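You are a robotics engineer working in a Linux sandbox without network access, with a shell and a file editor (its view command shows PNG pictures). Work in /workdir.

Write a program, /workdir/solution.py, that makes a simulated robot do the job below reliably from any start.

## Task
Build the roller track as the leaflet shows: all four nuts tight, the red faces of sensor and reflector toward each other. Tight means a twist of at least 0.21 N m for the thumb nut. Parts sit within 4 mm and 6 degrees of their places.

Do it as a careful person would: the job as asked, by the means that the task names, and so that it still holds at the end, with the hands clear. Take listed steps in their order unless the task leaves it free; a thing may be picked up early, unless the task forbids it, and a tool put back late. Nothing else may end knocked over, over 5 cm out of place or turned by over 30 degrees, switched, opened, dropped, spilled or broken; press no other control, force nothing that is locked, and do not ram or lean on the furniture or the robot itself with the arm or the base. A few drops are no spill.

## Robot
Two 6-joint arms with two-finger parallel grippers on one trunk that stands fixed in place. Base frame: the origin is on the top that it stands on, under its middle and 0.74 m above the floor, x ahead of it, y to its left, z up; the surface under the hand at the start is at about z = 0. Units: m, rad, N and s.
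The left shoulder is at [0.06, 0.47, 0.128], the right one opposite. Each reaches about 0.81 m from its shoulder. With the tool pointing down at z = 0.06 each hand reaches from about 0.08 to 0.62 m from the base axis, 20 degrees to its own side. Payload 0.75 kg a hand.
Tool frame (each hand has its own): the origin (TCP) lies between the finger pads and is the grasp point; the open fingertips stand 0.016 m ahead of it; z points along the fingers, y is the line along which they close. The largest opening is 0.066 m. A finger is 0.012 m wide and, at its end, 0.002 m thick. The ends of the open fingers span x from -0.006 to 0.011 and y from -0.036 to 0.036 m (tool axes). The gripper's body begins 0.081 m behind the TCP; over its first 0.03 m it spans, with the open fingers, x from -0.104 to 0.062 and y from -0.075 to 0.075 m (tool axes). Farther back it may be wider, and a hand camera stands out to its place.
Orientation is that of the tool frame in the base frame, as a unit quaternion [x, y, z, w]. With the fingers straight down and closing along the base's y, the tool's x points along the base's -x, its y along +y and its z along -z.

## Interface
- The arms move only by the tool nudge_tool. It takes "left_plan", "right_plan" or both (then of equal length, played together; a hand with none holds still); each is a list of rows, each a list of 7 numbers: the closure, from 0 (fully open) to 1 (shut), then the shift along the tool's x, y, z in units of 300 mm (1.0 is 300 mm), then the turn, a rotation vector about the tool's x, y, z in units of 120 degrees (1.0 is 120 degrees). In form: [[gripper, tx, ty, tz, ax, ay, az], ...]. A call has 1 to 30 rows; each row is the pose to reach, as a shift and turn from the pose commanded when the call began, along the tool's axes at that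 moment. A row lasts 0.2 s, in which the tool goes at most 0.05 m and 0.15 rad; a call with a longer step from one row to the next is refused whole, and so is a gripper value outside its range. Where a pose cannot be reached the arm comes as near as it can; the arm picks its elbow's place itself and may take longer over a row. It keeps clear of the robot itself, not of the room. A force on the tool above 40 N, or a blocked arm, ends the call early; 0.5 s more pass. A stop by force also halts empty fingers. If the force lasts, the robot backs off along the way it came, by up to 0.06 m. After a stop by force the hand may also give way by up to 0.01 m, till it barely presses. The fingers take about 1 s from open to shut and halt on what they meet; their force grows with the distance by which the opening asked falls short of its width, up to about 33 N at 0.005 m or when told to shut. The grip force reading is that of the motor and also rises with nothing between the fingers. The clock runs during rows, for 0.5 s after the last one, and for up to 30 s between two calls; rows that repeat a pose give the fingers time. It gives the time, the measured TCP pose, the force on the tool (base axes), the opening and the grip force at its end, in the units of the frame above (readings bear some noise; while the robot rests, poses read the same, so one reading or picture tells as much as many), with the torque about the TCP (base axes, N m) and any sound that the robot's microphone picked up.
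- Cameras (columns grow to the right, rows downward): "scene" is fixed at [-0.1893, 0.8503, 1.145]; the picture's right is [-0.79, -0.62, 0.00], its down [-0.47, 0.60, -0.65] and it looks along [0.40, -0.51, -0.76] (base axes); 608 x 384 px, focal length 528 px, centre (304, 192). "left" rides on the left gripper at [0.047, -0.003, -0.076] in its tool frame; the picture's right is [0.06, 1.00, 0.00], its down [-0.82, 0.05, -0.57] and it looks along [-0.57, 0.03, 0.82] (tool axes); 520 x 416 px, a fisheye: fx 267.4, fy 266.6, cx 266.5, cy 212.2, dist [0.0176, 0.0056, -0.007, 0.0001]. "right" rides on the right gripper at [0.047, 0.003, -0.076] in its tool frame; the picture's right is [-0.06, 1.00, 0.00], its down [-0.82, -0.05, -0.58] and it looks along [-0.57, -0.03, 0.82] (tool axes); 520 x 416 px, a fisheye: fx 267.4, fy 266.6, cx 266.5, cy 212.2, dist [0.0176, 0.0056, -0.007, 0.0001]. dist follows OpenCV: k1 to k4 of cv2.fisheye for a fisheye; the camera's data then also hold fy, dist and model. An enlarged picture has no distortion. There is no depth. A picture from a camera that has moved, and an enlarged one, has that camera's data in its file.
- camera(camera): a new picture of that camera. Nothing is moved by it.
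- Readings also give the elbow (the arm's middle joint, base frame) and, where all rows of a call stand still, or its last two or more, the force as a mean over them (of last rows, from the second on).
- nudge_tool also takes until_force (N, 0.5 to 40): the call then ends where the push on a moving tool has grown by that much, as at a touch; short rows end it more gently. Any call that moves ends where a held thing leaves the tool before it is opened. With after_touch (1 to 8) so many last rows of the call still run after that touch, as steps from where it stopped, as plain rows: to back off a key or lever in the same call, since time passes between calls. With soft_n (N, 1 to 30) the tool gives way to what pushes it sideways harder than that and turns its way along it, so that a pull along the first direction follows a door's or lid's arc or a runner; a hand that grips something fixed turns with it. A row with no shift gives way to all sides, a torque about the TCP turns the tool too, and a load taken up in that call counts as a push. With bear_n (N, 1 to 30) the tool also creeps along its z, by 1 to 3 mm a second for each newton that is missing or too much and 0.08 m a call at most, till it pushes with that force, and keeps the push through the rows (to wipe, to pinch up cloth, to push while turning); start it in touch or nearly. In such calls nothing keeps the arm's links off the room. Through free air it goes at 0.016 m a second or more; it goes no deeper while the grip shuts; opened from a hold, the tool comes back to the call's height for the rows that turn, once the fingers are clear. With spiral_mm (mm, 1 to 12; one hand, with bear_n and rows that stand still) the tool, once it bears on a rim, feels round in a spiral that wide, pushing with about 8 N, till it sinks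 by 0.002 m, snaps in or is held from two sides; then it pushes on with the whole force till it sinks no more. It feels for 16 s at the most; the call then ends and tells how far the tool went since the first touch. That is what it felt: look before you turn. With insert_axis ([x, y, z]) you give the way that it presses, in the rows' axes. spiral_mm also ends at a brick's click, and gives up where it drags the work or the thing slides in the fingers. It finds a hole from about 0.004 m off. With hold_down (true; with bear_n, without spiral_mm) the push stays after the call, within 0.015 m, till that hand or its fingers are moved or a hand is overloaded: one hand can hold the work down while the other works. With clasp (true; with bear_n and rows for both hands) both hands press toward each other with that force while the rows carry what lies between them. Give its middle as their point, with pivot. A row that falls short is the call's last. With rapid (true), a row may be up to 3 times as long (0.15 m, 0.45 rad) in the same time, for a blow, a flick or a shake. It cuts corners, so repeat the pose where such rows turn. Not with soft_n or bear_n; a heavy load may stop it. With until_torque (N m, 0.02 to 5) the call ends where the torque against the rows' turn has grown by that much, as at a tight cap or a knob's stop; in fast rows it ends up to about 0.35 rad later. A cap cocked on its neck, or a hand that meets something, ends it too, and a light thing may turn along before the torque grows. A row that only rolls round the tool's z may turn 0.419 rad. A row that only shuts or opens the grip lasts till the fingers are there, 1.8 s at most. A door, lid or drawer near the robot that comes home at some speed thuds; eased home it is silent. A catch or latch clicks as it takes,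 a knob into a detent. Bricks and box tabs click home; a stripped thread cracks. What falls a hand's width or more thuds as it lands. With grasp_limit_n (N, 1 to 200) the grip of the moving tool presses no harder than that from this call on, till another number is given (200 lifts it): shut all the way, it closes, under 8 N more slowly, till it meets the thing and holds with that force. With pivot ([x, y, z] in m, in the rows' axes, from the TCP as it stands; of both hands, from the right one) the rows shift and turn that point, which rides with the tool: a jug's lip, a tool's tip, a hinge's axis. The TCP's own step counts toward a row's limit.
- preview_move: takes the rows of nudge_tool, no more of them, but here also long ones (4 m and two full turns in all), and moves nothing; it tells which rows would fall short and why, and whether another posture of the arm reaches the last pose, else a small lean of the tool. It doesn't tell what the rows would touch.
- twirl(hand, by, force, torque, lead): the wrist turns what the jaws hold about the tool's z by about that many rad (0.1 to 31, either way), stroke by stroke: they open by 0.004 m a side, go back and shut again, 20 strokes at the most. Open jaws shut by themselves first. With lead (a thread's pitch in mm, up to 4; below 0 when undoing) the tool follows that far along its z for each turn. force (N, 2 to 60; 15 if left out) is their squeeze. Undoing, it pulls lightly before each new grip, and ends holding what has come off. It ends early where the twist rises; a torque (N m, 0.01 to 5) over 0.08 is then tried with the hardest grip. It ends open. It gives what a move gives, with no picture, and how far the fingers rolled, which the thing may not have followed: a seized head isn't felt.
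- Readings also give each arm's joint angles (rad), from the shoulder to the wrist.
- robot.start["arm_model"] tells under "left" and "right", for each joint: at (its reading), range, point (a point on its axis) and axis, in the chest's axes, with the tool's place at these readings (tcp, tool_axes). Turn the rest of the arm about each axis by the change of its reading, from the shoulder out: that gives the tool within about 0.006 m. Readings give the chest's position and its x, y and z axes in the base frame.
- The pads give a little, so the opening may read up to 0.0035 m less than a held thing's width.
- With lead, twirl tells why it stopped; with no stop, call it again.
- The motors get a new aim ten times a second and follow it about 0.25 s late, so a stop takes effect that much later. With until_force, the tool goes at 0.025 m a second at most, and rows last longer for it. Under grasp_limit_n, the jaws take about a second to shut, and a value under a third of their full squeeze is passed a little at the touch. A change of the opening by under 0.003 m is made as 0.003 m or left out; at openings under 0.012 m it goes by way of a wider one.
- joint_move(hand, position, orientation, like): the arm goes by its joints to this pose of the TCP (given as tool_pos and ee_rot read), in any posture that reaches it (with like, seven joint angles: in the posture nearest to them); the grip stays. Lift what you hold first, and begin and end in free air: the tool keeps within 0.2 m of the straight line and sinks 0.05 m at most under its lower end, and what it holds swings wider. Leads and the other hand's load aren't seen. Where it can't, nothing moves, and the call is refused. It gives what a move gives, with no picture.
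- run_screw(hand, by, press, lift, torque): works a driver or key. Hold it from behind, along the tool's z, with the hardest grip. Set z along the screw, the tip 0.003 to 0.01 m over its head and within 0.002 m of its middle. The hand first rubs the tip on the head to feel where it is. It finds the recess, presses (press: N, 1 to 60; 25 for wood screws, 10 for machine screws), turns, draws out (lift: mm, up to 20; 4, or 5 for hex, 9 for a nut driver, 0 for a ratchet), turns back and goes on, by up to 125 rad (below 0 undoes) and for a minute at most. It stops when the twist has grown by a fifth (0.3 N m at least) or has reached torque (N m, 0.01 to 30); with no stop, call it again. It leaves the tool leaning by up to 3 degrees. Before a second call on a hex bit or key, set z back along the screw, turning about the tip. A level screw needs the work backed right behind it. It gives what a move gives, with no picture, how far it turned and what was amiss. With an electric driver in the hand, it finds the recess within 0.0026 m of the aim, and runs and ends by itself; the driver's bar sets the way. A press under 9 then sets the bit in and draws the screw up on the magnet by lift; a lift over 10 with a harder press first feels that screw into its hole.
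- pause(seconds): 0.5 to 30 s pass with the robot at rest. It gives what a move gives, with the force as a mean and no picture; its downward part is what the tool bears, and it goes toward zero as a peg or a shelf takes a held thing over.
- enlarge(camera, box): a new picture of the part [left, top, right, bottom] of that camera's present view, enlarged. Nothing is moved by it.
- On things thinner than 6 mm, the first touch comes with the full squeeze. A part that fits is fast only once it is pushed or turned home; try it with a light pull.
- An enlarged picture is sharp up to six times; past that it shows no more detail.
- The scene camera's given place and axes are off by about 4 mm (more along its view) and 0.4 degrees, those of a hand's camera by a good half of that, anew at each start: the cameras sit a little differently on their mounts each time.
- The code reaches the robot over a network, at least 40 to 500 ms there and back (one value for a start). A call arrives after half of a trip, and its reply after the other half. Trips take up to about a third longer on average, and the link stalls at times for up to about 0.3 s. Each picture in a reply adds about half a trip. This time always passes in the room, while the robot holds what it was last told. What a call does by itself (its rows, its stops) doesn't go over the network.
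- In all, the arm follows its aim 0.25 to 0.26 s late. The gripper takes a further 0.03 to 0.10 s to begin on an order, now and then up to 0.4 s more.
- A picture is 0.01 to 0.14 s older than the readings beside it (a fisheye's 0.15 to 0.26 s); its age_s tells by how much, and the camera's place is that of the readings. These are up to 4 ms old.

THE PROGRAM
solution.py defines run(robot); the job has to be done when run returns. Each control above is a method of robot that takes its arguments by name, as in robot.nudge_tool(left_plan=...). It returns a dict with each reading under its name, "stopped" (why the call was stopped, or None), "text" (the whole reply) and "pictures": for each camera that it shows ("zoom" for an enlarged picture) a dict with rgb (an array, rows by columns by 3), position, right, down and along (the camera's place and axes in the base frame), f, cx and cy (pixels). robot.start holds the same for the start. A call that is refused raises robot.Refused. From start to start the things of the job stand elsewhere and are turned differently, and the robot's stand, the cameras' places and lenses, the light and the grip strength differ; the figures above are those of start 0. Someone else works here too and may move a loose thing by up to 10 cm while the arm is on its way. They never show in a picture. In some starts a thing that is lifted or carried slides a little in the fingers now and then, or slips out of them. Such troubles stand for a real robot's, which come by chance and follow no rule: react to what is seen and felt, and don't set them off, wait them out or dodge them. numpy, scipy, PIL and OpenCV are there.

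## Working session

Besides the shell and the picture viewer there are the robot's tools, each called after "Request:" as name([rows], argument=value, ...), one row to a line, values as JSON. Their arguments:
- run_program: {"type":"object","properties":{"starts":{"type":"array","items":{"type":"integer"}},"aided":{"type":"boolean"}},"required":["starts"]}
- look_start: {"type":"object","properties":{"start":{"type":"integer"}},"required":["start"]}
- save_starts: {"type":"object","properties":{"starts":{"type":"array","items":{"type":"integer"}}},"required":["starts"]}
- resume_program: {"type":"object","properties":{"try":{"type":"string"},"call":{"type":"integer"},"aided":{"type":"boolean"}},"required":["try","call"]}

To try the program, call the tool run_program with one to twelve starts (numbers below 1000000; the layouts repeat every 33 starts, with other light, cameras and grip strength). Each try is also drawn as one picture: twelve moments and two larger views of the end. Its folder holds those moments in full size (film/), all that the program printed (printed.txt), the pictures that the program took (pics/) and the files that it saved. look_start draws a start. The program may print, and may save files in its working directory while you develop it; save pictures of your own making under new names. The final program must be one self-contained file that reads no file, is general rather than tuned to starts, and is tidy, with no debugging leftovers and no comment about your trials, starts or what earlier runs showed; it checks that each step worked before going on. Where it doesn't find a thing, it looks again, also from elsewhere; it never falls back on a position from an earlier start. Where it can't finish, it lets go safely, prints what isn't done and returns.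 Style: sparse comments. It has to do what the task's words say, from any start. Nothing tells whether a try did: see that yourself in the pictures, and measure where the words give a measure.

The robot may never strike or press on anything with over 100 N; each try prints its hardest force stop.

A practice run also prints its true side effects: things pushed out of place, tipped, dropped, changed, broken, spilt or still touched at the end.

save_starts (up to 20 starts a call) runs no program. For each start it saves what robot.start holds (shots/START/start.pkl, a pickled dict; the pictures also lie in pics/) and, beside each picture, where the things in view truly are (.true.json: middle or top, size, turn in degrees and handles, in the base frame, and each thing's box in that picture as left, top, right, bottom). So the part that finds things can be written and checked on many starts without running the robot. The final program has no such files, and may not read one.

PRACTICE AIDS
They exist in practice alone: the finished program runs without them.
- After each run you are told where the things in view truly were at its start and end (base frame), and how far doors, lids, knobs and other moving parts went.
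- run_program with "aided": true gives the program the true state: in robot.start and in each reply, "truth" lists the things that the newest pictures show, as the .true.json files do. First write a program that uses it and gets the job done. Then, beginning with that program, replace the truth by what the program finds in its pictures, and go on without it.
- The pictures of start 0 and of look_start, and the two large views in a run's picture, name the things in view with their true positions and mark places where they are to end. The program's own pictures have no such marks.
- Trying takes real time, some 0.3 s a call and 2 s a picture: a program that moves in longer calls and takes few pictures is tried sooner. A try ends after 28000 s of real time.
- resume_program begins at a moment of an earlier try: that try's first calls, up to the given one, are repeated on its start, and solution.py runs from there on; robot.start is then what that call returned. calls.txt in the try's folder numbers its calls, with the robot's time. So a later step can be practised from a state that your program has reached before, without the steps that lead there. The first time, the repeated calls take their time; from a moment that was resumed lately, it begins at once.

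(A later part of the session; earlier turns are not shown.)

```bash
cd /workdir; cat src/g_job.py
```

```text
# ------------------------------------------------------------------ the job

# How far below the mouth of its seat a part is checked on its way down, and the offsets (mm) with which it is tried.
LEVELS = {"rail": (0.007, 0.018, 0.04, 0.08), "strip": (0.007, 0.017, 0.08), "roller": (0.007, 0.017, 0.08), "brake roller": (0.007, 0.017, 0.08),
          "nut": (0.005,), "end stop": (0.007, 0.08), "sensor": (0.007, 0.08), "reflector": (0.007, 0.08)}
TRIES = ((0, 0), (0, 0), (0, 0), (1.2, 0), (-1.2, 0), (0, 0), (2.4, 0), (-2.4, 0), (0, 1.1), (0, -1.1), (1.2, 0), (-1.2, 0), (3.6, 0), (-3.6, 0), (2.4, 0), (-2.4, 0))
TIGHT, SNUG = 0.36, 0.16
STRIP_GRIPS = 0.0171, 0.0152  # the opening on an upright and on a toppled strip


class Lost(Failed):
    """A part is not where it was taken to be."""

    def __init__(self, part, why="is not where it should be"):
        super().__init__("the %s %s" % (part.kind, why))
        self.part = part


def note(*words):
    pass


class Job:
    def __init__(self, robot):
        self.robot = robot
        self.arms = [Arm(robot, "left"), Arm(robot, "right")]
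        self.calibration = Calibration(self.arms)
        self.seats = seats()
        self.cell = self.taken = self.current = self.lost = None
        self.ghosts = []
        self.rng = np.random.default_rng(0)

    # ---- moving and looking

    def other(self, arm):
        return self.arms[arm is self.arms[0]]

    def space(self, arm, without=None):
        return Space(self.cell, arm, self.other(arm), arm.held[0] if arm.held else without)

    def move(self, arm, path, opening=None, **options):
        stopped = arm.follow(path, opening, **options)
        if stopped:
            raise Failed("the %s arm was stopped: %s" % (arm.name, stopped))
        miss = log6(inv(forward(arm.side, path[-1])) @ forward(arm.side, arm.q))
        if options.get("free", True) and (norm(miss[:3]) > 0.02 or norm(miss[3:]) > 0.12):
            raise Failed("the %s arm fell short" % arm.name)

    def travel(self, arm, T, opening=None):
        """Goes to T through free air."""
        goal = arm.solve(T)
        load = apply(inv(arm.held[1]), arm.held[0].points) if arm.held else None
        route = None if goal is None else self.space(arm).route(arm.q, goal, max(arm.opening, opening or 0), load)
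        if route is None:
            raise Failed("there is no free way for the %s arm" % arm.name)
        path = [q for a, b in zip([arm.q] + route, route) for q in arm.sweep(a, b)]
        self.move(arm, path, opening, rest=2)

    def park(self, arm):
        T = hover(0.3, 0.45 * arm.side, 0.26)
        if norm(arm.tool[:3, 3] - T[:3, 3]) > 0.03:
            self.travel(arm, T)

    def withdraw(self, arm):
        """Lifts the hand with its load straight up, as far as it is among things."""
        points = apply(inv(arm.held[1]), arm.held[0].points) if arm.held else TIP[None]
        inward = unit((shoulder(arm.side) - arm.tool[:3, 3]) * [1, 1, 0])
        for _ in range(8):
            goals = [pose(0.02 * UP + pull * inward) @ arm.tool for pull in (0, 0.008, 0.02, -0.015)]
            goals = [T for T in goals if arm.solve(T) is not None]
            if apply(arm.tool, points)[:, 2].min() > CRUISE - 0.01 or not goals:
                break
            arm.follow(arm.line(goals[0], 0.01), free=False)

    def nearest(self, point):
        return min(self.arms, key=lambda arm: norm(shoulder(arm.side) - point))

    def look(self, arm):
        return View(arm, self.robot.camera(camera=arm.name)["pictures"][arm.name])

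    def look_from(self, arm, poses):
        """A view from the first of the poses that the arm can get to, or None."""
        space = self.space(arm)
        for T in poses:
            q = arm.solve(T, 0.03)
            if q is not None and space.clearance(q, MAX_OPENING) > 0.015 and space.route(arm.q, q, MAX_OPENING):
                self.travel(arm, T, MAX_OPENING)
                return self.look(arm)
        return None

    def scan(self, points, count, earlier=()):
        """Up to count new views, each from where it shows most of the points that are not well seen yet."""
        boxes = self.cell.leaflet_boxes() + [box for part in self.cell.parts if part.fitted for box in part.boxes()]
        views, last = [], None
        for _ in range(count):
            need = np.prod([1 - 0.8 * showing(view, view.tool, points, boxes) for view in [*earlier, *views]] + [np.ones(len(points))], axis=0)
            options = []
            for point, arm in itertools.product(self.rng.choice(points, 120, p=need / need.sum()), self.arms):
                heading = np.arctan2(*(point - shoulder(arm.side))[1::-1])
                turn, tilt, distance = self.rng.uniform((-1.8, -0.25, 0.2), (1.8, 0.6, 0.36))
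                T = hover(*point, heading + turn, tilt) @ pose(-CAMERA - distance * np.array([-0.15, 0, 1]))
                if T[2, 3] > 0.13 and arm.solve(T, 0.03) is not None:
                    options.append((need @ showing(arm.open_view, T, points, boxes) * (1.4 if arm is last else 1), arm, T))
            options.sort(key=lambda option: -option[0])
            for arm in dict.fromkeys(arm for _, arm, _ in options):
                self.park(self.other(arm))
                view = self.look_from(arm, [T for _, other, T in options if other is arm][:40])
                if view:
                    views, last = views + [view], arm
                    break
        return views

    # ---- getting to know the cell

    def find_plate(self):
        views = [View(arm, self.robot.start["pictures"][arm.name]) for arm in self.arms]
        for x, y in ((0.31, 0.14), (0.3, 0.25), (0.25, 0.15)):
            for arm in self.arms:
                self.move(arm, arm.sweep(arm.q, arm.solve(hover(x, y * arm.side, 0.27))), MAX_OPENING, rest=2)
                arm.open_view = self.look(arm)
                views.append(arm.open_view)
                arm.bench = bench_colour([view.rgb for view in views if view.arm is arm])
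            for view in views[:-5:-1]:
                self.calibration.add(view)
            if self.calibration.records:
                return views
        raise Failed("the base plate was not found")

    def calibrate(self, arm):
        """Views of the plate from many postures."""
        views, s = [], arm.side
        for dx, dy, z, yaw, tilt in ((-0.03, 0.1, 0.2, -90, 8), (0.015, 0.1, 0.14, -130, 0), (-0.07, 0.06, 0.14, -45, 0),
                                     (-0.05, 0.05, 0.15, 30, 0), (-0.12, 0.1, 0.2, 0, -10), (-0.02, 0.08, 0.17, -20, 20)):
            x, y = self.calibration.x[:2]
            view = self.look_from(arm, [hover(x + dx, y - 0.03 + s * (dy + extra), z, np.radians(yaw) * s, np.radians(tilt))
                                        for extra in np.arange(0, 0.4, 0.02)])
            if view:
                self.calibration.add(view)
                views.append(view)
        return views

    def overview(self, arm):
        """Views of the arm's half of the bench."""
        x, y = self.calibration.x[:2]
        views = []
        for dx, dy, z, tilt in ((-0.17, 0.17, 0.27, 0), (0, 0.2, 0.27, 0), (0.11, 0.22, 0.31, 10), (0.14, 0.42, 0.3, 8), (0, 0.42, 0.28, 0), (-0.14, 0.42, 0.28, 0)):
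            shifts = [d for e in np.arange(0, 0.4, 0.02) for d in ((0, e), (e, 0), (-e, 0))]
            views.append(self.look_from(arm, [hover(max(x + dx, 0.17) + ex, y + arm.side * (dy + ey), z, 0, np.radians(tilt)) for ex, ey in shifts]))
        self.park(arm)
        return [view for view in views if view]

    def survey(self):
        views = self.find_plate()
        self.cell = Cell(self.calibration.plate)
        self.cell.leaflet = shift(self.cell.plate[0, 3] + 0.11, self.cell.plate[1, 3] - 0.05)
        self.park(self.arms[1])
        for arm in self.arms:
            views += self.calibrate(arm) + self.overview(arm)
        for view in views:
            view.update()
        self.cell = Cell(self.calibration.plate)
        self.cell.find_furniture(views)
        self.locate(views)
        if any(map(self.cell.missing, COUNTS)):
            self.locate(views + self.scan(self.ground(), 8, views))
        self.cell.find_clutter()

    def begin(self):
        """Surveys the cell, and once more from the start if that is interrupted."""
        try:
            self.survey()
        except Failed:
            self.finish()
            self.survey()

    def ground(self):
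        """Points all over the bench where a loose part may lie."""
        return self.cell.grid.at(0.02)[::9, ::9][self.cell.open_ground()[::9, ::9] > 0.5]

    def candidates(self, kind, views, toppled, raised, area=1):
        found = [part for lie in (lies(kind) if toppled else [0]) for part in self.cell.detect(kind, lie, views, area, raised)]
        note("  candidates", kind, "raised" * raised, *["%d:%.2f(%.3f,%.3f,%.3f)" % (p.lie, p.belief, *p.middle) for p in sorted(found, key=lambda p: -p.belief)[:5]])
        return distinct(found, self.cell.parts, DOUBTFUL)

    def locate(self, views, again=False, raised=False):
        """Adds the missing parts that the views show, the clearest first. Doubtful ones, and all that are found again, get a close look."""
        cell, waiting = self.cell, []
        for kind in filter(cell.missing, COUNTS):
            for part in self.candidates(kind, views, again, raised)[:cell.missing(kind) + 2]:
                if part.belief > CERTAIN and cell.missing(kind) and not again:
                    self.accept(part, views, again)
                else:
                    waiting.append(part)
        for part in sorted(waiting, key=lambda part: -part.belief):
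            if cell.missing(part.kind) and not any(part.overlaps(other) for other in cell.parts + self.ghosts):
                close = self.scan(apply(part.T, part.points), 2) if again or part.belief < SURE else []
                seen = self.candidates(part.kind, close, again, raised, cell.footprint(part.boxes(), 0.025)) if close else [part]
                if seen and seen[0].belief > LIKELY:
                    self.accept(seen[0], views + close, again)
                else:
                    self.ghosts.append(part)

    def accept(self, part, views, again):
        part.faced, part.refound = part.faced or face(part, views, self.cell.boxes(), 0.15 if part.lie else 0.5), again
        self.cell.parts.append(part)
        note("found", part.kind, part.lie, np.round(part.middle, 3), round(part.belief, 2), np.round(part.T[2, :2], 2))

    def search(self, kind, place=None):
        """Looks for a missing part: first round the place where it was, then on the track, then all over the bench."""
        views, ground, self.ghosts = [], self.ground(), []
        track = self.cell.grid.at(0.09)[::7, ::7][self.cell.footprint(self.cell.track(), 0.02)[::7, ::7]]
        near = [] if place is None else [(ground[norm((ground - place)[:, :2]) < radius], 2) for radius in (0.13, 0.22)]
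        for points, count in near + [(track, 3), (ground, 7), (ground, 7)]:
            if self.cell.missing(kind) and len(points):
                views += self.scan(points, count, views)
                self.locate(views, True, points is track)
        if self.cell.missing(kind):  # it may have been taken for something else
            self.cell.parts = [part for part in self.cell.parts if part.tried or part.belief > CERTAIN]
            self.locate(views, True)

    # ---- taking and setting down

    def fit(self, part, views, prior):
        """The best fit near the part's pose. A nut looks much the same a little turned, and a rail one slot further on."""
        steps = {"nut": [rot_z(a * PI / 12) for a in (-1, 1, 2)], "rail": [shift(SLOTS[1]), shift(SLOTS[3])]}.get(part.kind, [])
        fits = [Fit(views, part.edges, T, prior + wobble(views[-1], T), (9, 6, 4, 2.5), self.cell.boxes(part))
                for T in [part.T] + [part.T @ step for step in steps]]
        return max(fits, key=lambda fit: fit.merit - 150 * norm((fit.T - part.T)[:3, 3]))

    def refine(self, part, views, distance):
        """Updates the pose of a part at rest from views. False if the last one doesn't show it there."""
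        def quality(fit):
            return max(part.evidence(fit), fit.score) * min(fit.support / 8, 1)
        fit = self.fit(part, views[-1:], resting(part, distance, min(0.15, distance / part.high[0]), 0.0015))
        note("refine", part.kind, fit.seen, round(fit.score, 2), round(part.evidence(fit), 2), np.round(log6(inv(part.T) @ fit.T) * 1e3, 1))
        if quality(fit) < 0.45:
            wide = resting(part, 0.008, min(0.3, 0.008 / part.high[0]))
            moved = max((Fit(views[-1:], part.edges, part.T, wide + wobble(views[-1], part.T), (9, 6, 4, 2.5), self.cell.boxes(part), part.T @ exp6(step))
                         for step in self.rng.multivariate_normal(np.zeros(6), wide, 24)), key=lambda fit: fit.merit)
            note("  wide", moved.seen, round(quality(moved), 2), np.round(log6(inv(part.T) @ moved.T) * 1e3, 1))
            if quality(moved) > max(quality(fit) + 0.2, 0.5):
                fit = moved
        if moved_along(part, fit, views[-1], self.cell.boxes(part)):
            note("  moved along")
            return False
        if quality(fit) < 0.28:  # close by, the hand's shadow may leave little to see
            return quality(fit) > 0.28 - 0.13 * (distance < 0.002) - 0.1 * part.refound
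        part.T = fit.T
        if len(views) > 1:
            part.T = self.fit(part, views, resting(part, 0.003, 0.02)).T
            note("  joint", np.round(log6(inv(fit.T) @ part.T) * 1e3, 1), round(part.T[2, 3] * 1e3, 1))
        return True

    def read_face(self, part):
        """Looks at a part from the side to tell which way it faces."""
        arm = self.nearest(part.middle)
        self.park(self.other(arm))
        for distance, sides in ((0.07, (-1, 1)), (0.1, (1, -1)), (0.13, (-1, 1))):
            poses = [planar(*part.T[:2, 3], 0, yaw_of(part.T) + side * PI / 2 + turn) @ hover(-distance - part.lie * 0.02, 0, z, 0, tilt)
                     for tilt in (0, 0.3, 0.6) for turn in (0, 0.6, -0.6) for side in sides for z in (0.13 - 0.03 * (part.lie > 0), 0.17)]
            view = self.look_from(arm, poses)
            if view and self.refine(part, [view], 0.003) and face(part, [view], self.cell.boxes(part)):
                return True
        return False

    def way_to(self, arm, part, grip):
        way = reach(self.space(arm, part), part, part.T, grip, leans=LEANS + (0.35, -0.35) * part.round)
        if way is None:
            raise Failed("the %s can't be gripped as planned" % part.kind)
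        return way

    def take(self, move):
        arm, part, grip = move.arm, move.part, move.grip
        self.current = move
        part.tried.append((arm, grip))
        self.park(self.other(arm))
        # A long part is first seen from over its near end, which fixes both its place and its height.
        back = unit(move.take.top[:3, 0] * [1, 1, 0]) * max(0, grip.load[:, 0].max() - 0.06)
< truncated lines 279-401 >
...rors[:, 2].argmax()]
            note("  worked", np.round(errors * 1e3, 1).ravel(), arm.force)
            if caught[2] < 0.0035 or np.abs(errors[:, :2]).max() > 0.005:
                break
            if last is None or caught[2] < last - 0.001:
                urge, grip = np.zeros(3), arm.held[1]
            else:
                urge -= 0.0009 * unit(caught * [0.5, 1, 0])
            last = caught[2]
            self.move(arm, arm.line(shift(z=z) @ goal @ pose(urge) @ grip, 0.004), free=False, rest=2)
            goal = self.sight(move)
        arm.aim = arm.q
        return caught[2] < 0.0035

    def feel_in(self, move):
        """Lets a part that stands on the tips of its pins find them. True if it has then sunk home."""
        move.arm.feel_down()
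        goal = self.sight(move)
        note("  felt", np.round(log6(inv(goal) @ move.part.T) * 1e3, 1), move.arm.force)
        return (inv(goal) @ move.part.T)[2, 3] < 0.005

    def insert(self, move):
        arm, seat = move.arm, move.seat
        self.carry(move, move.put)
        drifts = [np.zeros(6)]
        for i, (x, y) in enumerate(TRIES):
            if self.enter(move, shift(x / 1000, y / 1000) @ exp6(-np.mean(drifts, axis=0)), drifts, seat.mouth == PIN_TOP and i % 3 > 0):
                break
        else:
            raise Failed("the %s doesn't go into its place" % seat.name)
        if seat.kind == "strip":
            self.settle(move)
        self.occupy(move)
        self.let_go(arm, move.put)
        self.confirm(arm, seat)

    def settle(self, move):
        """Presses a strip home. If it hangs on the end of a roller, it is lifted and brought down along the studs' inner sides."""
        arm, part = move.arm, move.part
        outward = unit((move.T - self.cell.plate)[:3, 3] * [1, 1, 0])
        goal = self.sight(move)
        for way in (0.001, 0.003, 0.005, 0.007):
            for z in (0.009, -0.0015) if way > 0.001 else (-0.0015,):
                self.move(arm, arm.line(pose(way * outward + z * UP) @ goal @ arm.held[1], 0.004), free=False, rest=2)
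            goal = self.sight(move)
            ends = apply(inv(goal) @ part.T, np.outer([1, -1], [0.1, 0, 0]))
            note("  settle", np.round(ends * 1e3, 1).ravel(), arm.force)
            if ends[:, 2].max() < 0.002:
                break

    def occupy(self, move):
        part, seat = move.part, move.seat
        part.T = self.cell.plate @ min(seat.poses(), key=lambda T: norm(log6(inv(self.cell.plate @ T) @ move.T)))
        part.T = shift(z=NUT_RUN * (part.kind == "nut")) @ part.T
        part.fitted, seat.part, seat.turned, seat.snug = True, part, 0.0, False

    def catch_thread(self, arm, T):
        """Gives the nut on the stud's tip a first turn. True if it then stands a light pull."""
        grip = arm.held[1]
        self.move(arm, arm.arc(shift(z=-0.001) @ T, grip, 0, max(min(self.space(arm).stroke(T, grip), 2.0), 0.4)), free=False)
        before = arm.tool
        self.move(arm, arm.line(shift(z=0.009) @ before, 0.004), free=False)
        note("  pull up", np.round((arm.tool - before)[:3, 3] * 1e3, 1), arm.force)
        return arm.tool[2, 3] - before[2, 3] < 0.007 and arm.force[2] < -10.5

    def confirm(self, arm, seat, turns=(None, 0.0, 1.2)):
        """Checks that a part sits in its seat, if need be from several sides. If it doesn't, it counts as a loose part again."""
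        part, seated, best = seat.part, seat.part.T, None
        for turn in turns:
            if turn is None:
                view = self.look(arm)
            else:
                view = self.look_from(arm, [planar(*seated[:2, 3], 0, a) @ hover(-back, 0, 0.17, 0, tilt) for tilt in (0, 0.3, 0.6)
                                            for back in (0.02, 0.06) for a in turn - arm.side * np.array([0.8, 0.2, 1.4, -0.4])])
            if view:
                near, far = self.fit(part, [view], resting(part, 0.0015, 0.01 + 0.1 * (part.kind == "nut"))), self.fit(part, [view], spread(*[0.006] * 3, 1e-3, 0.08, 0.08))
                fit = far if far.merit > near.merit + 0.1 * near.seen + 2 else near
                off = norm(apply(fit.T, part.points) - apply(seated, part.points)).max() if part.kind != "nut" else norm(fit.T[:3, 3] - seated[:3, 3])
                note("confirm", part.kind, near.seen, round(near.score, 2), round(far.score, 2), fit is far, np.round(log6(inv(seated) @ fit.T) * 1e3, 1))
                if fit.score > 0.35 and fit.support > 14 and off < 0.004:
                    break
                best = fit if fit.score > (best.score if best else 0.4) else best
        else:
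            part.fitted, seat.part = False, None
            if best is None:
                raise Lost(part)
            part.T = best.T
            raise Failed("the %s doesn't sit right" % seat.name)
        if part.kind in HOUSINGS and self.read_face(part) and part.T[:3, 1] @ seated[:3, 1] < 0:
            part.fitted, seat.part = False, None
            raise Failed("the %s faces the wrong way" % seat.name)
        seat.done = part.kind != "nut"

    def pull(self, arm, T, grip, span):
        """Turns the gripped nut from T in small steps till it is tight or the fingers slip. Gives the twist that was held."""
        angle, twists, start = 0.0, [0.0], arm.tool @ inv(grip)
        while angle < span and min(twists[-2:]) < TIGHT and sum(twist > SNUG for twist in twists) < 20:
            step = 0.12 if len(twists) > 2 and max(twists[-2:]) < SNUG else 0.04
            before, after = arm.through([T @ rot_z(-a) @ grip for a in (angle, angle + step)])
            angle += step
            stopped = arm.send([arm.command + after - before] * 2)
            twists.append(arm.twist)
            if stopped or norm((arm.tool @ inv(grip) - start)[:2, 3]) > 0.004:
                break
        note("    pull", np.round(np.array(twists) * 100))
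        return np.minimum(twists[1:], twists[:-1]).max()

    def stroke(self, arm, T, grip, span, slowly):
        """Turns the gripped nut from T and goes back with open fingers. Gives the angle turned and the twist met."""
        if slowly:
            twist = self.pull(arm, T, grip, span - 0.1)
        else:
            twist = SNUG if arm.follow(arm.arc(T, grip, 0, span), free=False, until_torque=0.25) else arm.twist
        angle = wrap(yaw_of(T) - yaw_of(arm.tool @ inv(grip)) - 1) + 1
        note("  stroke", round(angle, 2), round(twist, 2), arm.opening, arm.force, np.round(((arm.tool @ inv(grip))[:3, 3] - T[:3, 3]) * 1e3, 1))
        arm.grip(NUT_OPENING)
        self.move(arm, arm.arc(T, grip, angle, 0))
        return angle, twist

    def screw(self, seat):
        """Runs a nut down its stud and pulls it tight."""
        part = seat.part
        plans = [(plan, arm) for arm in self.arms for plan in [Space(self.cell, arm, without=part).strokes(shift(z=NUT_RUN) @ self.cell.plate @ seat.T)] if plan]
        if not plans:
            raise Failed("there is no room to turn " + seat.name)
        (_, T, grip, span, way), arm = max(plans, key=lambda option: option[0][0])
        note("  screw", arm.name, "tilt", round(np.degrees(np.arccos(-grip[2, 2]))), "span", span)
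        self.park(self.other(arm))
        self.travel(arm, way.top, MAX_OPENING)
        if self.refine(part, [self.look(arm)], 0.0015):
            T = shift(*part.T[:2, 3] - T[:2, 3]) @ T
        self.move(arm, arm.line(shift(z=0.02) @ T @ grip), NUT_OPENING, rest=2)
        self.move(arm, arm.line(T @ grip, 0.01), rest=2)
        pulls = 0
        for _ in range(int(130 / span)):
            arm.grip(0.0)
            if abs(arm.opening - NUT_WIDTH) > 0.005:
                self.let_go(arm, way)
                self.confirm(arm, seat)
                raise Failed("the grip on %s missed" % seat.name)
            if seat.turned > 55 and not seat.snug:  # it spins below its thread: lift it to the thread's start
                seat.turned = 0.0
            down, left = NUT_RUN * min(seat.turned / NUT_TURN, 1), NUT_TURN - seat.turned
            slowly = seat.snug or -10 < left < 0.5
            angle, twist = self.stroke(arm, shift(z=-down) @ T, grip, span if slowly or left < 0 else min(span, left - 0.2), slowly)
            part.T = shift(z=NUT_RUN - down) @ self.cell.plate @ seat.T
            pulls += slowly and twist > 0.8 * TIGHT
            seat.done = slowly and (twist >= TIGHT or pulls >= 3)
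            seat.turned, seat.snug = seat.turned + max(angle, 0.1), twist >= SNUG
            if seat.done:
                break
        note("  turned", seat.turned)
        self.let_go(arm, way)
        if not seat.done:
            raise Failed("%s doesn't get tight" % seat.name)

    # ---- the steps

    def carry_out(self, move):
        note("==", move.arm.name, move.part.kind, "->", move.seat.name if move.seat else np.round(move.T[:2, 3], 3), round(move.cost, 1),
             "tilt", round(np.degrees(np.arccos(-move.grip.T[2, 2]))))
        self.take(move)
        if move.seat:
            self.insert(move)
        else:
            self.put_down(move, move.T, move.put)

    def stand_up(self, first, second):
        """Passes a toppled part from one hand to the other in mid-air; the second hand sets it down upright."""
        giver, taker, lying, part, hold = first.arm, second.arm, first.part, second.part, second.grip
        note("== stand up", giver.name, lying.kind, lying.lie, np.round(first.grip.T[:3, 3], 3), np.round(hold.T[:3, 3], 3), np.round(second.T[:2, 3], 2))
        self.take(first)
        self.travel(giver, first.T @ giver.held[1])
        self.in_hand(giver)
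        part.T, opening = lying.T @ lying.upright, hold.width + 0.016
        self.travel(taker, part.T @ hold.T @ shift(z=-0.08), MAX_OPENING)
        for back in (0.045, 0.0):
            fit = Fit([self.look(taker)], part.edges, part.T, spread(*[0.002] * 3, *[0.02] * 3), (12, 7, 4, 2.5), arm_boxes(giver, giver.q, giver.opening))
            note("  offered", fit.seen, round(fit.score, 2), np.round(log6(inv(part.T) @ fit.T) * 1e3, 1))
            part.T = fit.T if fit.score > 0.4 else part.T
            self.move(taker, taker.line(part.T @ hold.T @ shift(z=-back), 0.015), opening if back == 0 else None, rest=2)
        taker.grip(0.0)
        if not hold.holds(taker.opening):
            taker.grip(opening)
            self.move(taker, taker.line(taker.tool @ shift(z=-0.08)))
            self.park(taker)
            raise Failed("the %s wasn't taken over" % part.kind)
        giver.grip(first.grip.width + 0.012)
        giver.held, taker.held, self.taken, self.current = None, (part, hold.T), hold.T, second
        self.cell.parts[self.cell.parts.index(lying)] = part
        self.move(giver, giver.line(giver.tool @ shift(z=-0.06), 0.015), free=False)
        part.T = taker.tool @ inv(hold.T)
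        self.park(giver)
        self.in_hand(taker)
        self.put_down(second, second.T, second.put)

    def step(self, seat):
        """Does the next thing that brings the seat nearer to being done."""
        if seat.part and seat.kind == "nut":
            return self.screw(seat)
        if seat.part:
            arm = self.nearest(seat.part.middle)
            self.park(self.other(arm))
            return self.confirm(arm, seat, (0.0, 1.2, -1.2))
        planner = Planner(self.cell, self.arms, self.seats)
        parts = [part for part in self.cell.parts if part.kind == seat.kind and not part.fitted]
        for part in parts:
            part.faced = part.faced or self.read_face(part)
            if not part.faced:
                raise Lost(part)
            moves = part.lie and planner.handover(part)
            if moves:
                return self.stand_up(*moves)
        move = planner.clearing() or planner.next_move([part for part in parts if not part.lie], seat)
        if move:
            return self.carry_out(move)
        if self.cell.missing(seat.kind):
            self.search(seat.kind)
            raise Failed("a %s was not in sight" % seat.kind)
        raise Lost(min(parts, key=lambda part: part.belief), "can't be got at")

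    def empty_hands(self):
        """Gets the hands empty and clear after a step went wrong."""
        move = self.current
        for arm in self.arms:
            for _ in range(2):
                if arm.held and not move.grip.holds(arm.opening):
                    move.part.T, arm.held = arm.tool @ inv(arm.held[1]), None
                    if move.seat and norm((move.part.T - move.T)[:2, 3]) < 0.01:
                        self.occupy(move)
                    else:
                        self.lost = move.part
                if not arm.held and arm.closure > 0.9:
                    arm.release(max(arm.opening, move.grip.width) + 0.012)
                self.withdraw(arm)
            if arm.held:
                self.put_down(move, move.origin, move.take)

    def recover(self):
        """Empties the hands and looks for a part that got lost."""
        self.empty_hands()
        if self.lost:
            lost, self.lost = self.lost, None
            self.cell.parts.remove(lost)
            self.search(lost.kind, lost.middle)

    def complete(self, seat):
        """Works at one seat till it is done, recovering from setbacks."""
        problem, setbacks = None, 0
        while not seat.done:
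            try:
                checkpoint(self)
                if problem:
                    self.recover()
                problem = None
                self.step(seat)
            except Failed as failure:
                note("FAILED", failure)
                problem, setbacks = failure, setbacks + 1
                self.lost = getattr(failure, "part", self.lost)
                if setbacks > 7:
                    raise

    def retighten(self, nuts):
        """A strip settles under its second nut, so all nuts are pulled again till they are fully down and stay tight."""
        for _ in range(4):
            before = [nut.turned for nut in nuts]
            for nut in nuts:
                nut.done = False
                self.complete(nut)
            if all(NUT_TURN - 1 < nut.turned < turned + 1.5 for nut, turned in zip(nuts, before)):
                break

    def build(self):
        nuts = [seat for seat in self.seats if seat.kind == "nut"]
        for seat in self.seats:
            self.complete(seat)
            if seat in nuts[-1:]:
                self.retighten(nuts)
        for seat in [seat for seat in self.seats[:-1] if seat.mouth == PIN_TOP]:  # nothing holds these down
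            seat.done = False
            self.complete(seat)

    def finish(self):
        """Sets down what is still held and takes both hands clear."""
        self.lost = None
        steps = [self.empty_hands] + [functools.partial(self.park, arm) for arm in self.arms]
        for step in steps if self.cell else []:
            try:
                step()
            except Failed as failure:
                print("While clearing up:", failure)
```

```bash
cd /workdir; sed -n 272,405p src/g_job.py; cat src/h_main.py
```

```text
    def take(self, move):
        arm, part, grip = move.arm, move.part, move.grip
        self.current = move
        part.tried.append((arm, grip))
        self.park(self.other(arm))
        # A long part is first seen from over its near end, which fixes both its place and its height.
        back = unit(move.take.top[:3, 0] * [1, 1, 0]) * max(0, grip.load[:, 0].max() - 0.06)
        views = [self.look_from(arm, [pose(k * (back + 0.3 * norm(back) * UP)) @ move.take.top for k in (1, 0.7, 0.4)]) if norm(back) > 0 else None]
        if views[0] is None:
            self.travel(arm, move.take.top, MAX_OPENING)
            views = [self.look(arm)]
        if not self.refine(part, views, 0.003):
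            raise Lost(part)
        way = self.way_to(arm, part, grip)
        if norm((way.top - arm.tool)[:3, 3]) > 0.01:
            self.travel(arm, way.top)
        self.move(arm, arm.line(shift(z=way.rise) @ way.T), way.opening + 0.012, rest=2)
        if not self.refine(part, (views if part.size[0] > 0.15 else []) + [self.look(arm)], 0.0015):
            raise Lost(part)
        way = move.take = self.way_to(arm, part, grip)
        self.move(arm, arm.line(shift(z=way.rise - 0.004) @ way.T), way.opening, rest=2)
        self.move(arm, arm.line(way.T, 0.015), rest=2)
        error = log6(inv(way.T) @ arm.tool)
        arm.grip(0.0)
        note("grip", np.round(error * 1e3, 1), np.round(log6(inv(way.T) @ arm.tool) * 1e3, 1), arm.opening)
        if not grip.holds(arm.opening):
            self.let_go(arm, way)
            raise Lost(part)
        if part.kind == "strip" and abs(arm.opening - STRIP_GRIPS[1 - part.lie]) < 0.0005:
            self.let_go(arm, way)
            self.cell.parts[self.cell.parts.index(part)] = Part(part.kind, part.T, 1 - part.lie)
            raise Failed("the strip lies on another side than it seemed")
        self.taken, move.origin = grip.T @ exp6(error * [1, 0, 1, 0, 1, 0]), part.T
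        arm.held = part, self.taken
        self.move(arm, arm.line(shift(z=way.rise) @ way.T, 0.02))
        self.move(arm, arm.line(way.top), rest=2)
        self.in_hand(arm)

    def let_go(self, arm, way):
        arm.release(way.opening)
        self.move(arm, arm.line(shift(z=way.rise) @ arm.tool, 0.02), free=False)
        self.move(arm, arm.line(way.top), MAX_OPENING, rest=2)

    def in_hand(self, arm):
        """Measures how the part lies in the fingers."""
        if not self.current.grip.holds(arm.opening):
            raise Failed("the %s has slipped" % arm.held[0].kind)
        (part, held), view = arm.held, self.look(arm)
        fit, slid = in_fingers(part, self.taken, view, held)
        note("in hand", part.kind, fit.seen, round(fit.score, 2), "SLID" * slid, np.round(log6(self.taken @ inv(view.tool) @ fit.T) * 1e3, 1))
        if fit.score > 0.3:
            arm.held = part, inv(fit.T) @ view.tool
            self.taken = arm.held[1] if slid else self.taken
        part.T = view.tool @ inv(arm.held[1])
        return view

    def carry(self, move, way):
        """Brings the part over a place."""
        arm = move.arm
        T = way.top @ inv(move.grip.T) @ arm.held[1]
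        self.travel(arm, T if arm.solve(T, 0.02) is not None and move.seat else way.top)

    def put_down(self, move, T, way):
        """Sets the held part on the bench at T."""
        arm, part = move.arm, move.part
        self.carry(move, way)
        for z in (0.012, -0.0015):
            self.in_hand(arm)
            goal = shift(z=z) @ way.T @ inv(move.grip.T) @ arm.held[1]
            if arm.solve(goal) is None:
                goal = shift(z=z + T[2, 3] - apply(way.T @ inv(arm.held[1]), part.points)[:, 2].min()) @ way.T
            self.move(arm, arm.line(goal, 0.03 if z > 0 else 0.006), free=z > 0, rest=2)
        part.T = self.cell.lay(part, arm.tool @ inv(arm.held[1]))
        if part.round:
            arm.grip(move.grip.width + 0.003, rows=10)
        self.let_go(arm, way)

    # ---- fitting

    def sight(self, move):
        """Measures the held part and the plate in one view. Gives the pose that the part is to get, in that view's terms."""
        view, plate = self.in_hand(move.arm), self.cell.plate
        fit = Fit([view], plate_edges, plate, wobble(view, plate, 0.001, 0.003), (5, 3, 2), self.cell.boxes())
        note("  plate", fit.seen, round(fit.score, 2), np.round(((fit.T @ inv(plate) @ move.T)[:3, 3] - move.T[:3, 3]) * 1e3, 1))
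        return fit.T @ inv(plate) @ move.T if fit.support > 20 and fit.score > 0.5 else move.T

    def enter(self, move, offset, drifts, feel):
        """Lowers the held part from above its seat, level by level. False if it hangs; where it landed then goes into drifts."""
        arm, part = move.arm, move.part
        depth = move.seat.mouth - move.T[2, 3]
        ends = np.outer([1, -1], [0.9 * part.high[0], 0, 0])
        studs = part.kind in ("rail", "strip")
        jammed = arm.follow(arm.line(shift(z=depth + 0.02) @ move.T @ arm.held[1]), free=False, rest=2)
        goal = self.sight(move)

        def target(z):
            return shift(z=z) @ goal @ offset @ arm.held[1], inv(arm.held[1])[:3, 3], max(0.03, part.high[0])
        if not jammed:
            arm.approach(*target(depth + 0.003))
        elif not (studs and self.work_in(move, goal, depth - 0.007)):
            raise Failed("the %s has jammed" % part.kind)
        note("  above", np.round(apply(inv(shift(z=depth) @ goal) @ arm.tool @ inv(arm.held[1]), ends) - ends, 4).ravel() * 1e3)
        for level in LEVELS[part.kind]:
            z = max(depth - level, -0.001)
            for push in range(3):
                if arm.creep(*target(z)):
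                    return False
                goal = self.sight(move)
                lowest, height = np.sort(apply(inv(goal) @ part.T, ends)[:, 2])
                note("  level", level, np.round(apply(inv(shift(z=z) @ goal) @ part.T, ends) - ends, 4).ravel() * 1e3, arm.force)
                drift = log6(inv(goal @ offset) @ part.T) * [1, 1, 0, 0, 0, 1]
                if part.kind == "nut" and self.catch_thread(arm, shift(z=NUT_RUN) @ goal):
                    return True
                if part.kind != "nut" and height < max(z, 0) + (0.0035 if z > 0 else 0.002 * (push + 1)):
                    break
                hangs = part.kind == "nut" or height > depth - 0.0025
                if hangs or push == 2 or height > z + 0.008:
                    if studs and lowest < depth - 0.006 and self.work_in(move, goal, z):
                        break
                    drifts += [drift] * int(hangs)
                    return hangs and feel and self.feel_in(move)
        return True

    def work_in(self, move, goal, z):
        """A long part that has caught on its studs may jam if it is lifted. It is pressed on to z and urged toward their middle."""
        arm, part = move.arm, move.part
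        holes, last = np.outer([1, -1], [0.125, 0, 0]), None
        for _ in range(10):
            errors = apply(inv(shift(z=z) @ goal) @ part.T, holes) - holes
            caught = errors[errors[:, 2].argmax()]
            note("  worked", np.round(errors * 1e3, 1).ravel(), arm.force)
            if caught[2] < 0.0035 or np.abs(errors[:, :2]).max() > 0.005:
                break
            if last is None or caught[2] < last - 0.001:


def run(robot):
    job = Job(robot)
    try:
        job.begin()
        job.build()
    except Exception as failure:
        print("Stopping:", failure)
    job.finish()
    undone = [seat.name for seat in job.seats if not seat.done]
    print("Not done: " + ", ".join(undone) if undone else "The roller track is built.")
```

```bash
cd /workdir; cat src/e_find.py; cat exp12.py
```

```text
# ------------------------------------------------------------ finding parts

# The patches by which a part is spotted from above: colour class, level, half length and half width.
LOOKS = {"strip": [("yellow", 0.016, 0.14, 0.009)], "rail": [("white", 0.04, 0.14, 0.009)],
         "brake roller": [("orange", 0.02, 0.073, 0.014)], "end stop": [("red", 0.062, 0.05, 0.01)],
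         "sensor": [("blue", 0.075, 0.017, 0.011)], "reflector": [("white", 0.075, 0.017, 0.011), ("grey", 0.035, 0.017, 0.011)],
         "nut": [("black", 0.014, 0.013, 0.013)],
         "roller": [("steel", 0.037, 0.073, 0.007), ("steel", 0.027, 0.073, 0.007), ("grey", 0.02, 0.075, 0.012)]}
COUNTS = {"strip": 2, "rail": 2, "brake roller": 1, "end stop": 1, "sensor": 1, "reflector": 1, "nut": 4, "roller": 4}
RAISED = 0.025  # a part whose underside is higher than this lies on the track
CERTAIN, SURE, LIKELY, DOUBTFUL = 0.65, 0.55, 0.45, 0.25


def looks(kind, lie):
    if not lie:
        return LOOKS[kind]
    x, y, z = Part(kind, np.eye(4), lie).high
    return [(paint, z, x, y) for paint in {"rail": ("white", "grey"), "reflector": ("white", "grey", "red")}.get(kind, LOOKS[kind][0][:1])]


def patch(length, width, gap=0.003, rim=0.006):
    a, b = length + gap, width + gap
    return [(-length, length, -0.8 * width, 0.8 * width, 1.0), (-length, length, b, b + rim, -0.3), (-length, length, -b - rim, -b, -0.3),
            (a, a + rim, -width, width, -0.25), (-a - rim, -a, -width, width, -0.25)]


def best_views(views, part, count):
    """The views that show a part best: near, whole and from above."""
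    points = apply(part.T, part.points)

    def merit(view):
        ray = view.T[:3, 3] - part.middle
        return view.sees(view.project(points)).mean() ** 2 * ramp(ray[2] / norm(ray), 0.2, 0.8) / (norm(ray) + 0.1)
    merits = [merit(view) for view in views]
    return [views[i] for i in np.argsort(merits)[::-1][:count] if merits[i] > 0.25 * max(merits) > 0]


def showing(view, T, points, boxes):
    """How well the points would show in a view like this one if it were taken with the tool at T, from 0 to 1."""
    eye = apply(T @ inv(view.tool), view.T[:3, 3])
    ray = eye - points
    seen = view.sees(view.project(apply(view.tool @ inv(T), points))) & ~hidden(eye, points, boxes)
    return seen * ramp(ray[:, 2] / norm(ray), 0.4, 0.85) * ramp(norm(ray), 0.55, 0.18)


def resting(part, distance, angle, height=0.0005):
    """The covariance of a part that lies on something, its place known to about distance and angle."""
    if part.T[2, 3] > RAISED and not part.fitted:
        return spread(distance, distance, 0.004, 1e-4 if part.round else 0.1, max(0.03, 0.002 / part.high[0]), angle)
    if part.round:
        return spread(distance, distance, 0.0015, 1e-4, 0.02, angle)
    propped = 0.002 + 0.2 * norm(part.T[2, :2]) * (part.lie > 0)
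    return spread(distance, distance, 0.0015 if part.size[0] > 0.2 or propped > 0.01 else height, propped, propped, angle)


def moved_along(part, fit, view, boxes):
    """Whether a long part shows clearly better somewhere else along its own length than where the fit has it."""
    if part.size[0] < 0.09 or part.evidence(fit) > 0.9:
        return False
    prior = resting(part, 0.003, 0.02) + wobble(view, fit.T)
    others = (Fit([view], part.edges, fit.T @ shift(s * d), prior, (6, 2.5), boxes) for d in np.arange(0.01, 0.106, 0.005) for s in (1, -1))
    return any(other.merit > fit.merit + 3 and part.evidence(other) > max(part.evidence(fit) + 0.1, 0.55) for other in others)


def face(part, views, boxes, enough=0.15):
    """Turns a part's frame so that its red face, or the top of a toppled part, looks along +y. False if the views don't tell."""
    sign = slots_shown if part.kind == "rail" else seam_shown if part.lie else red_shown
    evidence = sum(s * sign(part, T, view, boxes) for view in views for s, T in ((1, part.T), (-1, part.T @ rot_z(PI))))
    note("face", part.kind, part.lie, round(evidence, 2))
    if evidence < 0:
        part.T = part.T @ rot_z(PI)
    return abs(evidence) > enough


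def red_shown(part, T, view, boxes):
    """How strongly a view speaks for the pose T by the red face."""
    uv = view.project(apply(T, lattice((-0.01, 0.011, 0.02), (0.01, 0.011, 0.068), (0.007, 1, 0.0065))))
    ray = view.T[:3, 3] - part.middle
    weight = ramp(unit(ray) @ T[:3, 1], 0.15, 0.5) * view.sees(uv).mean() ** 2 * ramp(norm(ray), 0.7, 0.3)
    return weight * (ramp(colour("red", view.colours(uv)).mean(), 0.0, 0.12) - 0.25)


def seam_shown(part, T, view, boxes):
    """How strongly a view speaks for the pose T of a toppled box by the dark seam above its foot."""
    x, y, z = part.high
    points = apply(T, [(a, 0.018 - y + b, z) for a in np.linspace(-0.7 * x, 0.7 * x, 18) for b in np.linspace(-0.006, 0.006, 31)])
    uv, ray = view.project(points), view.T[:3, 3] - part.middle
    if not view.sees(uv).all() or hidden(view.T[:3, 3], points, boxes).any():
        return 0.0
    light = tones(view.colours(uv))[2].reshape(3, 6, 31).mean(1)
    dip = np.median((np.minimum(light[:, :-10], light[:, 10:]) - light[:, 5:-5]).max(1))
    return ramp(unit(ray) @ T[:3, 2], 0.4, 0.7) * ramp(norm(ray), 0.45, 0.3) * ramp(dip, 0.008, 0.05)


def slots_shown(part, T, view, boxes):
    """How strongly a view speaks for the pose T of a toppled rail."""
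    return Fit([view], part.edges, T, resting(part, 0.001, 0.01) + wobble(view, T), (4, 2.5), boxes).merit / 30


def distinct(found, others, belief):
    """Those of the parts found that are believed in and overlap no better one, best first."""
    chosen = []
    for part in sorted(found, key=lambda p: -p.belief):
        if part.belief > belief and not any(part.overlaps(other) for other in chosen + others):
            chosen.append(part)
    return chosen


# ----------------------------------------------------------------- the cell

LEAFLET_WIDTH, LEAFLET_DEPTH, LEAFLET_LEAN = 0.42, 0.2, np.radians(20)
CRADLE, NOTCH = np.array([0.115, 0.095]), 0.0205


def distances(points, boxes):
    """The signed distance of each point from each box (pose, low corner, high corner)."""
    T, low, high = (np.array([box[i] for box in boxes]) for i in range(3))
    local = (points[None] - T[:, None, :3, 3]) @ T[:, :3, :3]
    d = np.maximum(low[:, None] - local, local - high[:, None])
    return norm(np.maximum(d, 0)) + np.minimum(d.max(-1), 0)


def post(T, x, y, radius, top):
    return T @ shift(x, y), np.array([-radius, -radius, 0]), np.array([radius, radius, top])


class Cell:
    """What stands on and around the bench."""

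    def __init__(self, plate):
        self.plate = plate
        self.grid = Grid((0.0, plate[1, 3] - 0.8), (0.85, plate[1, 3] + 0.8), 0.003)
        self.floor = np.zeros(self.grid.xy.shape[:2], np.float32)
        self.parts = []
        self.leaflet = self.cradle = None
        self.room = np.ones(self.floor.shape, np.float32)
        self.side, self.wall = plate[1, 3] - 0.62, plate[0, 3] + 0.35

    def find_furniture(self, views):
        grid, (x, y) = self.grid, self.grid.xy.transpose(2, 0, 1)
        self.floor = ramp(grid.share(views, 0.0, "bench")[0], 0.08, 0.35).astype(np.float32)
        flat = np.maximum(self.floor, self.footprint(self.furniture(), 0.004))
        half = LEAFLET_WIDTH / 2
        foot = [(0.003, 0.03, -half, half, -1.0), (0.03, 0.1, -half, half, -0.5), (-0.015, -0.003, -half, half, 0.6),
                (0.0, 0.06, half + 0.003, half + 0.03, 0.2), (0.0, 0.06, -half - 0.03, -half - 0.003, 0.2)]
        yaws = np.radians(np.arange(-12, 12.1, 1.5))
        behind = (np.abs(x - self.plate[0, 3] - 0.2) < 0.1) & (np.abs(y - self.plate[1, 3]) < 0.35)
        for _, *place in grid.peaks([grid.match(flat, foot, a) * behind for a in yaws], yaws, 1, 0.4, (1, 1)):
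            self.leaflet = planar(place[0], place[1], 0, place[2])
        a, b = CRADLE
        frame = [(-a, a, -b, b, -1.0), (-a, a, b, b + 0.015, 0.3), (-a, a, -b - 0.015, -b, 0.3), (a, a + 0.015, -b, b, 0.2), (-a - 0.015, -a, -b, b, 0.2)]
        black = grid.share(views, 0.006, "black")[0]
        yaws = -PI / 2 + np.radians(np.arange(-24, 24.1, 2))
        scores = [grid.match(self.floor, frame, t) * ramp(grid.match(black, frame[:1], t), -0.05, -0.25) for t in yaws]
        for _, *place in grid.peaks(scores, yaws, 1, 0.5, (1, 1)):
            self.cradle = planar(place[0], place[1], 0, place[2])
        self.side = y[0][(self.floor > 0.6).sum(0) > 25].min()
        self.wall = x[:, 0][(self.floor > 0.6).sum(1) > 25].max()

    def footprint(self, boxes, margin):
        """The cells within margin of the boxes, seen from above."""
        mask = np.zeros(self.floor.shape, np.uint8)
        for T, low, high in boxes:
            corners = apply(T, list(itertools.product(*zip(low - margin, high + margin))))
            cv2.fillConvexPoly(mask, cv2.convexHull(np.round((corners[:, :2] - self.grid.low) / self.grid.cell).astype(np.int32)[:, ::-1].copy()), 1)
        return mask > 0

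    def leaflet_boxes(self):
        if self.leaflet is None:
            return []
        half = LEAFLET_WIDTH / 2 + 0.005
        return [(self.leaflet @ rot_y(LEAFLET_LEAN), np.array([-0.003, -half, 0]), np.array([LEAFLET_DEPTH, half, 0.3])),
                (self.leaflet, np.array([-0.003, -half, 0]), np.array([LEAFLET_DEPTH, half, 0.004]))]

    def cradle_boxes(self, rib=0.027):
        if self.cradle is None:
            return []
        a, b = CRADLE
        ribs = [(self.cradle @ shift(y=s * (b - 0.006)), np.array([-a, -0.006, 0]), np.array([a, 0.006, rib])) for s in (1, -1)]
        return [(self.cradle, np.array([-a, -b, 0]), np.array([a, b, 0.006]))] + ribs

    def furniture(self):
        return [(self.plate, PLATE_LOW, PLATE_HIGH)] + self.leaflet_boxes() + self.cradle_boxes()

    def find_clutter(self):
        """Large things that are no part of the job, such as bins, and all that lies off the bench."""
        known = self.footprint(self.furniture() + [box for part in self.parts for box in part.boxes()], 0.014)
        self.floor = np.maximum(self.floor, known & ~self.footprint(self.leaflet_boxes(), 0.014))
        unknown = cv2.morphologyEx(np.uint8((self.floor < 0.5) & ~known), cv2.MORPH_CLOSE, np.ones((4, 4), np.uint8))
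        clutter = cv2.morphologyEx(unknown, cv2.MORPH_OPEN, np.ones((21, 21), np.uint8))
        outside, inside = (cv2.distanceTransform(mask, cv2.DIST_L2, 5) for mask in (1 - clutter, clutter))
        self.room = (outside - inside) * self.grid.cell

    def lay(self, part, T):
        """The pose in which a part comes to lie if it is let go at T. It may be propped on something."""
        raised, T = T[2, 3] > RAISED, planar(T[0, 3], T[1, 3], 0, yaw_of(T))
        axis = np.eye(3)[part.size[:2].argmax()]
        s = np.linspace(-1, 1, 33) * (part.high @ axis - 0.001)
        supports = [(self.plate, PLATE_LOW, PLATE_HIGH)] + self.cradle_boxes(NOTCH) + (self.track() if raised else [])
        if part.lie:
            supports += [box for box in self.boxes(part) if box[2][2] < 0.03 and box[0][2, 3] < 0.004]
        aside = np.cross(axis, UP)
        inside = np.any([distances(apply(T, np.outer(s, axis) + k * part.high * aside + 0.005 * UP), supports) < 0
                         for k in ((-0.7, 0, 0.7) if part.lie else (0,))], axis=0)
        ground = (inside * np.array([[high[2]] for _, _, high in supports])).max(0)
        if not (part.round or part.lie or raised):
            return T @ shift(z=ground[16])
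        radius = ROLLER_RADIUS * part.round
        slopes = np.linspace(-0.45, 0.45, 181)
        heights = (ground + np.where(np.abs(s) < ROLLER_BODY, radius, radius / 4) - np.outer(slopes, s)).max(1)
        best = np.argmin(heights + 1e-4 * np.abs(slopes))
        return T @ exp6(np.r_[0, 0, heights[best], aside * np.arctan(slopes[best])]) @ shift(z=-radius)

    def boxes(self, without=None):
        return [box for part in self.parts if part is not without for box in part.boxes()]

    def track(self):
        """The fitted parts, as boxes that reach down to the bench."""
        boxes = [box for part in self.parts if part.fitted for box in part.boxes()]
        return [(shift(z=-T[2, 3]) @ T, low * [1, 1, 0], high + T[2, 3] * UP) for T, low, high in boxes]

    def detect(self, kind, lie, views, area, raised):
        """Candidates in an area of the bench or of the track: patches of the right colour, fitted with the part's edges."""
        found, count = [], self.missing(kind)
        mask = area * (self.footprint(self.track(), 0.04) if raised else self.open_ground())
        ground = raised * (AXLE - ROLLER_RADIUS if "roller" in kind else AXLE + ROLLER_RADIUS)
        for paint, level, length, width in looks(kind, lie):
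            if len(distinct(found, self.parts, SURE)) >= count:
                break
            yaws = [0.0] if kind == "nut" else np.arange(0, PI, min(0.2, 0.007 / max(length, width)))
            share = self.grid.share(views, ground + level, paint)[0] ** (1 if kind in ("rail", "roller") else 2)
            scores = [self.grid.match(share, patch(length, width), yaw) * mask for yaw in yaws]
            for score, x, y, yaw in self.grid.peaks(scores, yaws, count + 7, 0.15, (1.2 * length, max(0.018, width))):
                part = Part(kind, planar(x, y, ground, yaw), lie)
                sure = distinct(found, self.parts, SURE)
                starts = [part.T] + [part.T @ rot_z(PI)] * (lie > 0)
                if part.round:
                    starts += [part.T @ shift(d) for d in (-0.014, -0.007, 0.007, 0.014)]
                elif kind == "rail":
                    starts += [T @ shift(d) for T in starts for d in (-0.048, -0.032, -0.016, 0.016, 0.032, 0.048)]
                elif length < 0.02:
                    starts += [part.T @ rot_z(a) for a in (-0.35, 0.35)]
                laid = [self.lay(part, T) for T in starts]
                part.T = laid[0]
                starts = laid + starts * int(raised or lie > 0 and part.T[2, 3] > 0)
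                near = best_views(views, part, 4)
                if near and len(sure) < count and not any(part.overlaps(other) for other in sure):
                    prior = resting(part, 0.004, min(0.2, 0.004 / max(length, width)))
                    fit = max((Fit(near, part.edges, T, prior, (7, 4, 2.5), self.boxes()) for T in starts), key=part.evidence)
                    part.T, part.belief = fit.T, score ** 0.3 * (part.evidence(fit) * fit.seen / (fit.seen + 3)) ** 0.7
                    part.belief *= 0.92 if lie and kind == "strip" else 1
                    found.append(part)
        return found

    def open_ground(self):
        """Where a loose part may lie, from 0 to 1."""
        taken = self.footprint(self.boxes(), 0.003)
        flat = np.maximum(self.floor, self.footprint(self.furniture(), 0.0) | taken)
        within = np.minimum(*[norm(self.grid.xy - shoulder(side)[:2]) for side in (1, -1)]) < 0.8
        return (within & ~(taken | self.footprint(self.leaflet_boxes(), 0.0))) * ramp(cv2.blur(flat, (33, 33)), 0.1, 0.55)

    def missing(self, kind):
        return COUNTS[kind] - sum(part.kind == kind for part in self.parts)

    def before(self, seat, seats):
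        """The cell as it will be when the seat's turn has come."""
        cell = copy.copy(self)
        cell.parts = self.parts + [Part(other.kind, self.plate @ other.T) for other in seats[:seats.index(seat)] if not other.part]
        return cell


def in_fingers(part, held, view, last):
    """Fits a part that the tool took at the pose held. Gives the fit and whether the part has slid since."""
    tips = held @ shift(*TIP)
    A = np.zeros((6, 6))
    A[:3, :3] = A[3:, 3:] = tips[:3, :3]
    A[:3, 3:] = np.cross(np.eye(3), tips[:3, 3]) @ tips[:3, :3]
    A[3] *= not part.round
    guess = view.tool @ inv(held)
    firm, loose = (A @ spread(*s) @ A.T + spread(*[1e-5] * 6)
                   for s in ((0.0009, 0.0006, 0.0009, 0.012, 0.03, 0.012), (0.01, 0.0007, 0.015, 0.02, 0.2, 0.06)))
    rng = np.random.default_rng(0)

    def search(covariance, best, count, reaches):
        for _ in range(count):
            start = best.T @ exp6(rng.multivariate_normal(np.zeros(6), covariance[1]))
            best = max(best, Fit([view], part.edges, guess, covariance[0], reaches, start=start), key=lambda fit: fit.merit)
        return best
    steady = max((Fit([view], part.edges, guess, firm, reaches, start=T) for T in (guess, view.tool @ inv(last))
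                  for reaches in ((10, 6, 4, 2.5), (4, 2.5))), key=lambda fit: fit.merit)
    steady = search((firm, firm * 0.5), steady, 6, (4, 2.5))
    slid = Fit([view], part.edges, guess, loose, (14, 9, 6, 4, 2.5), start=view.tool @ inv(last))
    if max(steady.score, slid.score) < 0.6:
        slid = search((loose, loose * 0.5), slid, 40, (14, 9, 6, 4, 2.5))
    slid = search((loose, firm), slid, 6, (4, 2.5))
    tips = apply(inv(slid.T) @ view.tool, TIP)
    plausible = slid.score > 0.5 and -0.004 < tips[2] < part.size[2] and np.all(np.abs(tips[:2]) < part.high[:2] + 0.003)
    return (slid, True) if plausible and slid.merit > steady.merit + 0.08 * steady.seen + 2 else (steady, False)


# drop parts on purpose on the way over the track
_done = set()
def _carry(self, move, way, plain=Job.carry):
    plain(self, move, way)
    if move.seat and move.seat.name in DROPS and move.seat.name not in _done:
        _done.add(move.seat.name)
        arm = move.arm; rng = np.random.default_rng(int(abs(arm.q[0]) * 1e6))
        part = arm.tool @ inv(arm.held[1])
        for _ in range(200):
            p = apply(self.cell.plate, [rng.uniform(-.09, .09), rng.uniform(-.07, .07), 0]); p[2] = part[2, 3] + rng.uniform(0, .02)
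            T = pose(p, (rot_z(rng.normal() * .5) @ part)[:3, :3]) @ arm.held[1]
            q = arm.solve(T, .05)
            if q is not None and self.space(arm).clearance(q, .04, apply(inv(arm.held[1]), arm.held[0].points)) > .008: break
        self.travel(arm, T)
        note("DROP", move.seat.name, np.round((inv(self.cell.plate) @ T @ inv(arm.held[1]))[:3, 3], 3))
        arm.grip(move.grip.width + .012); arm.grip(0.0)
        raise Failed("the part has slipped")
Job.carry = _carry
DROPS = ("roller 2", "roller 4", "far strip", "near strip")
def _search(self, kind, place=None, plain=Job.search):
    plain(self, kind, place)
    if self.cell.missing(kind): raise RuntimeError("not found")
Job.search = _search
```

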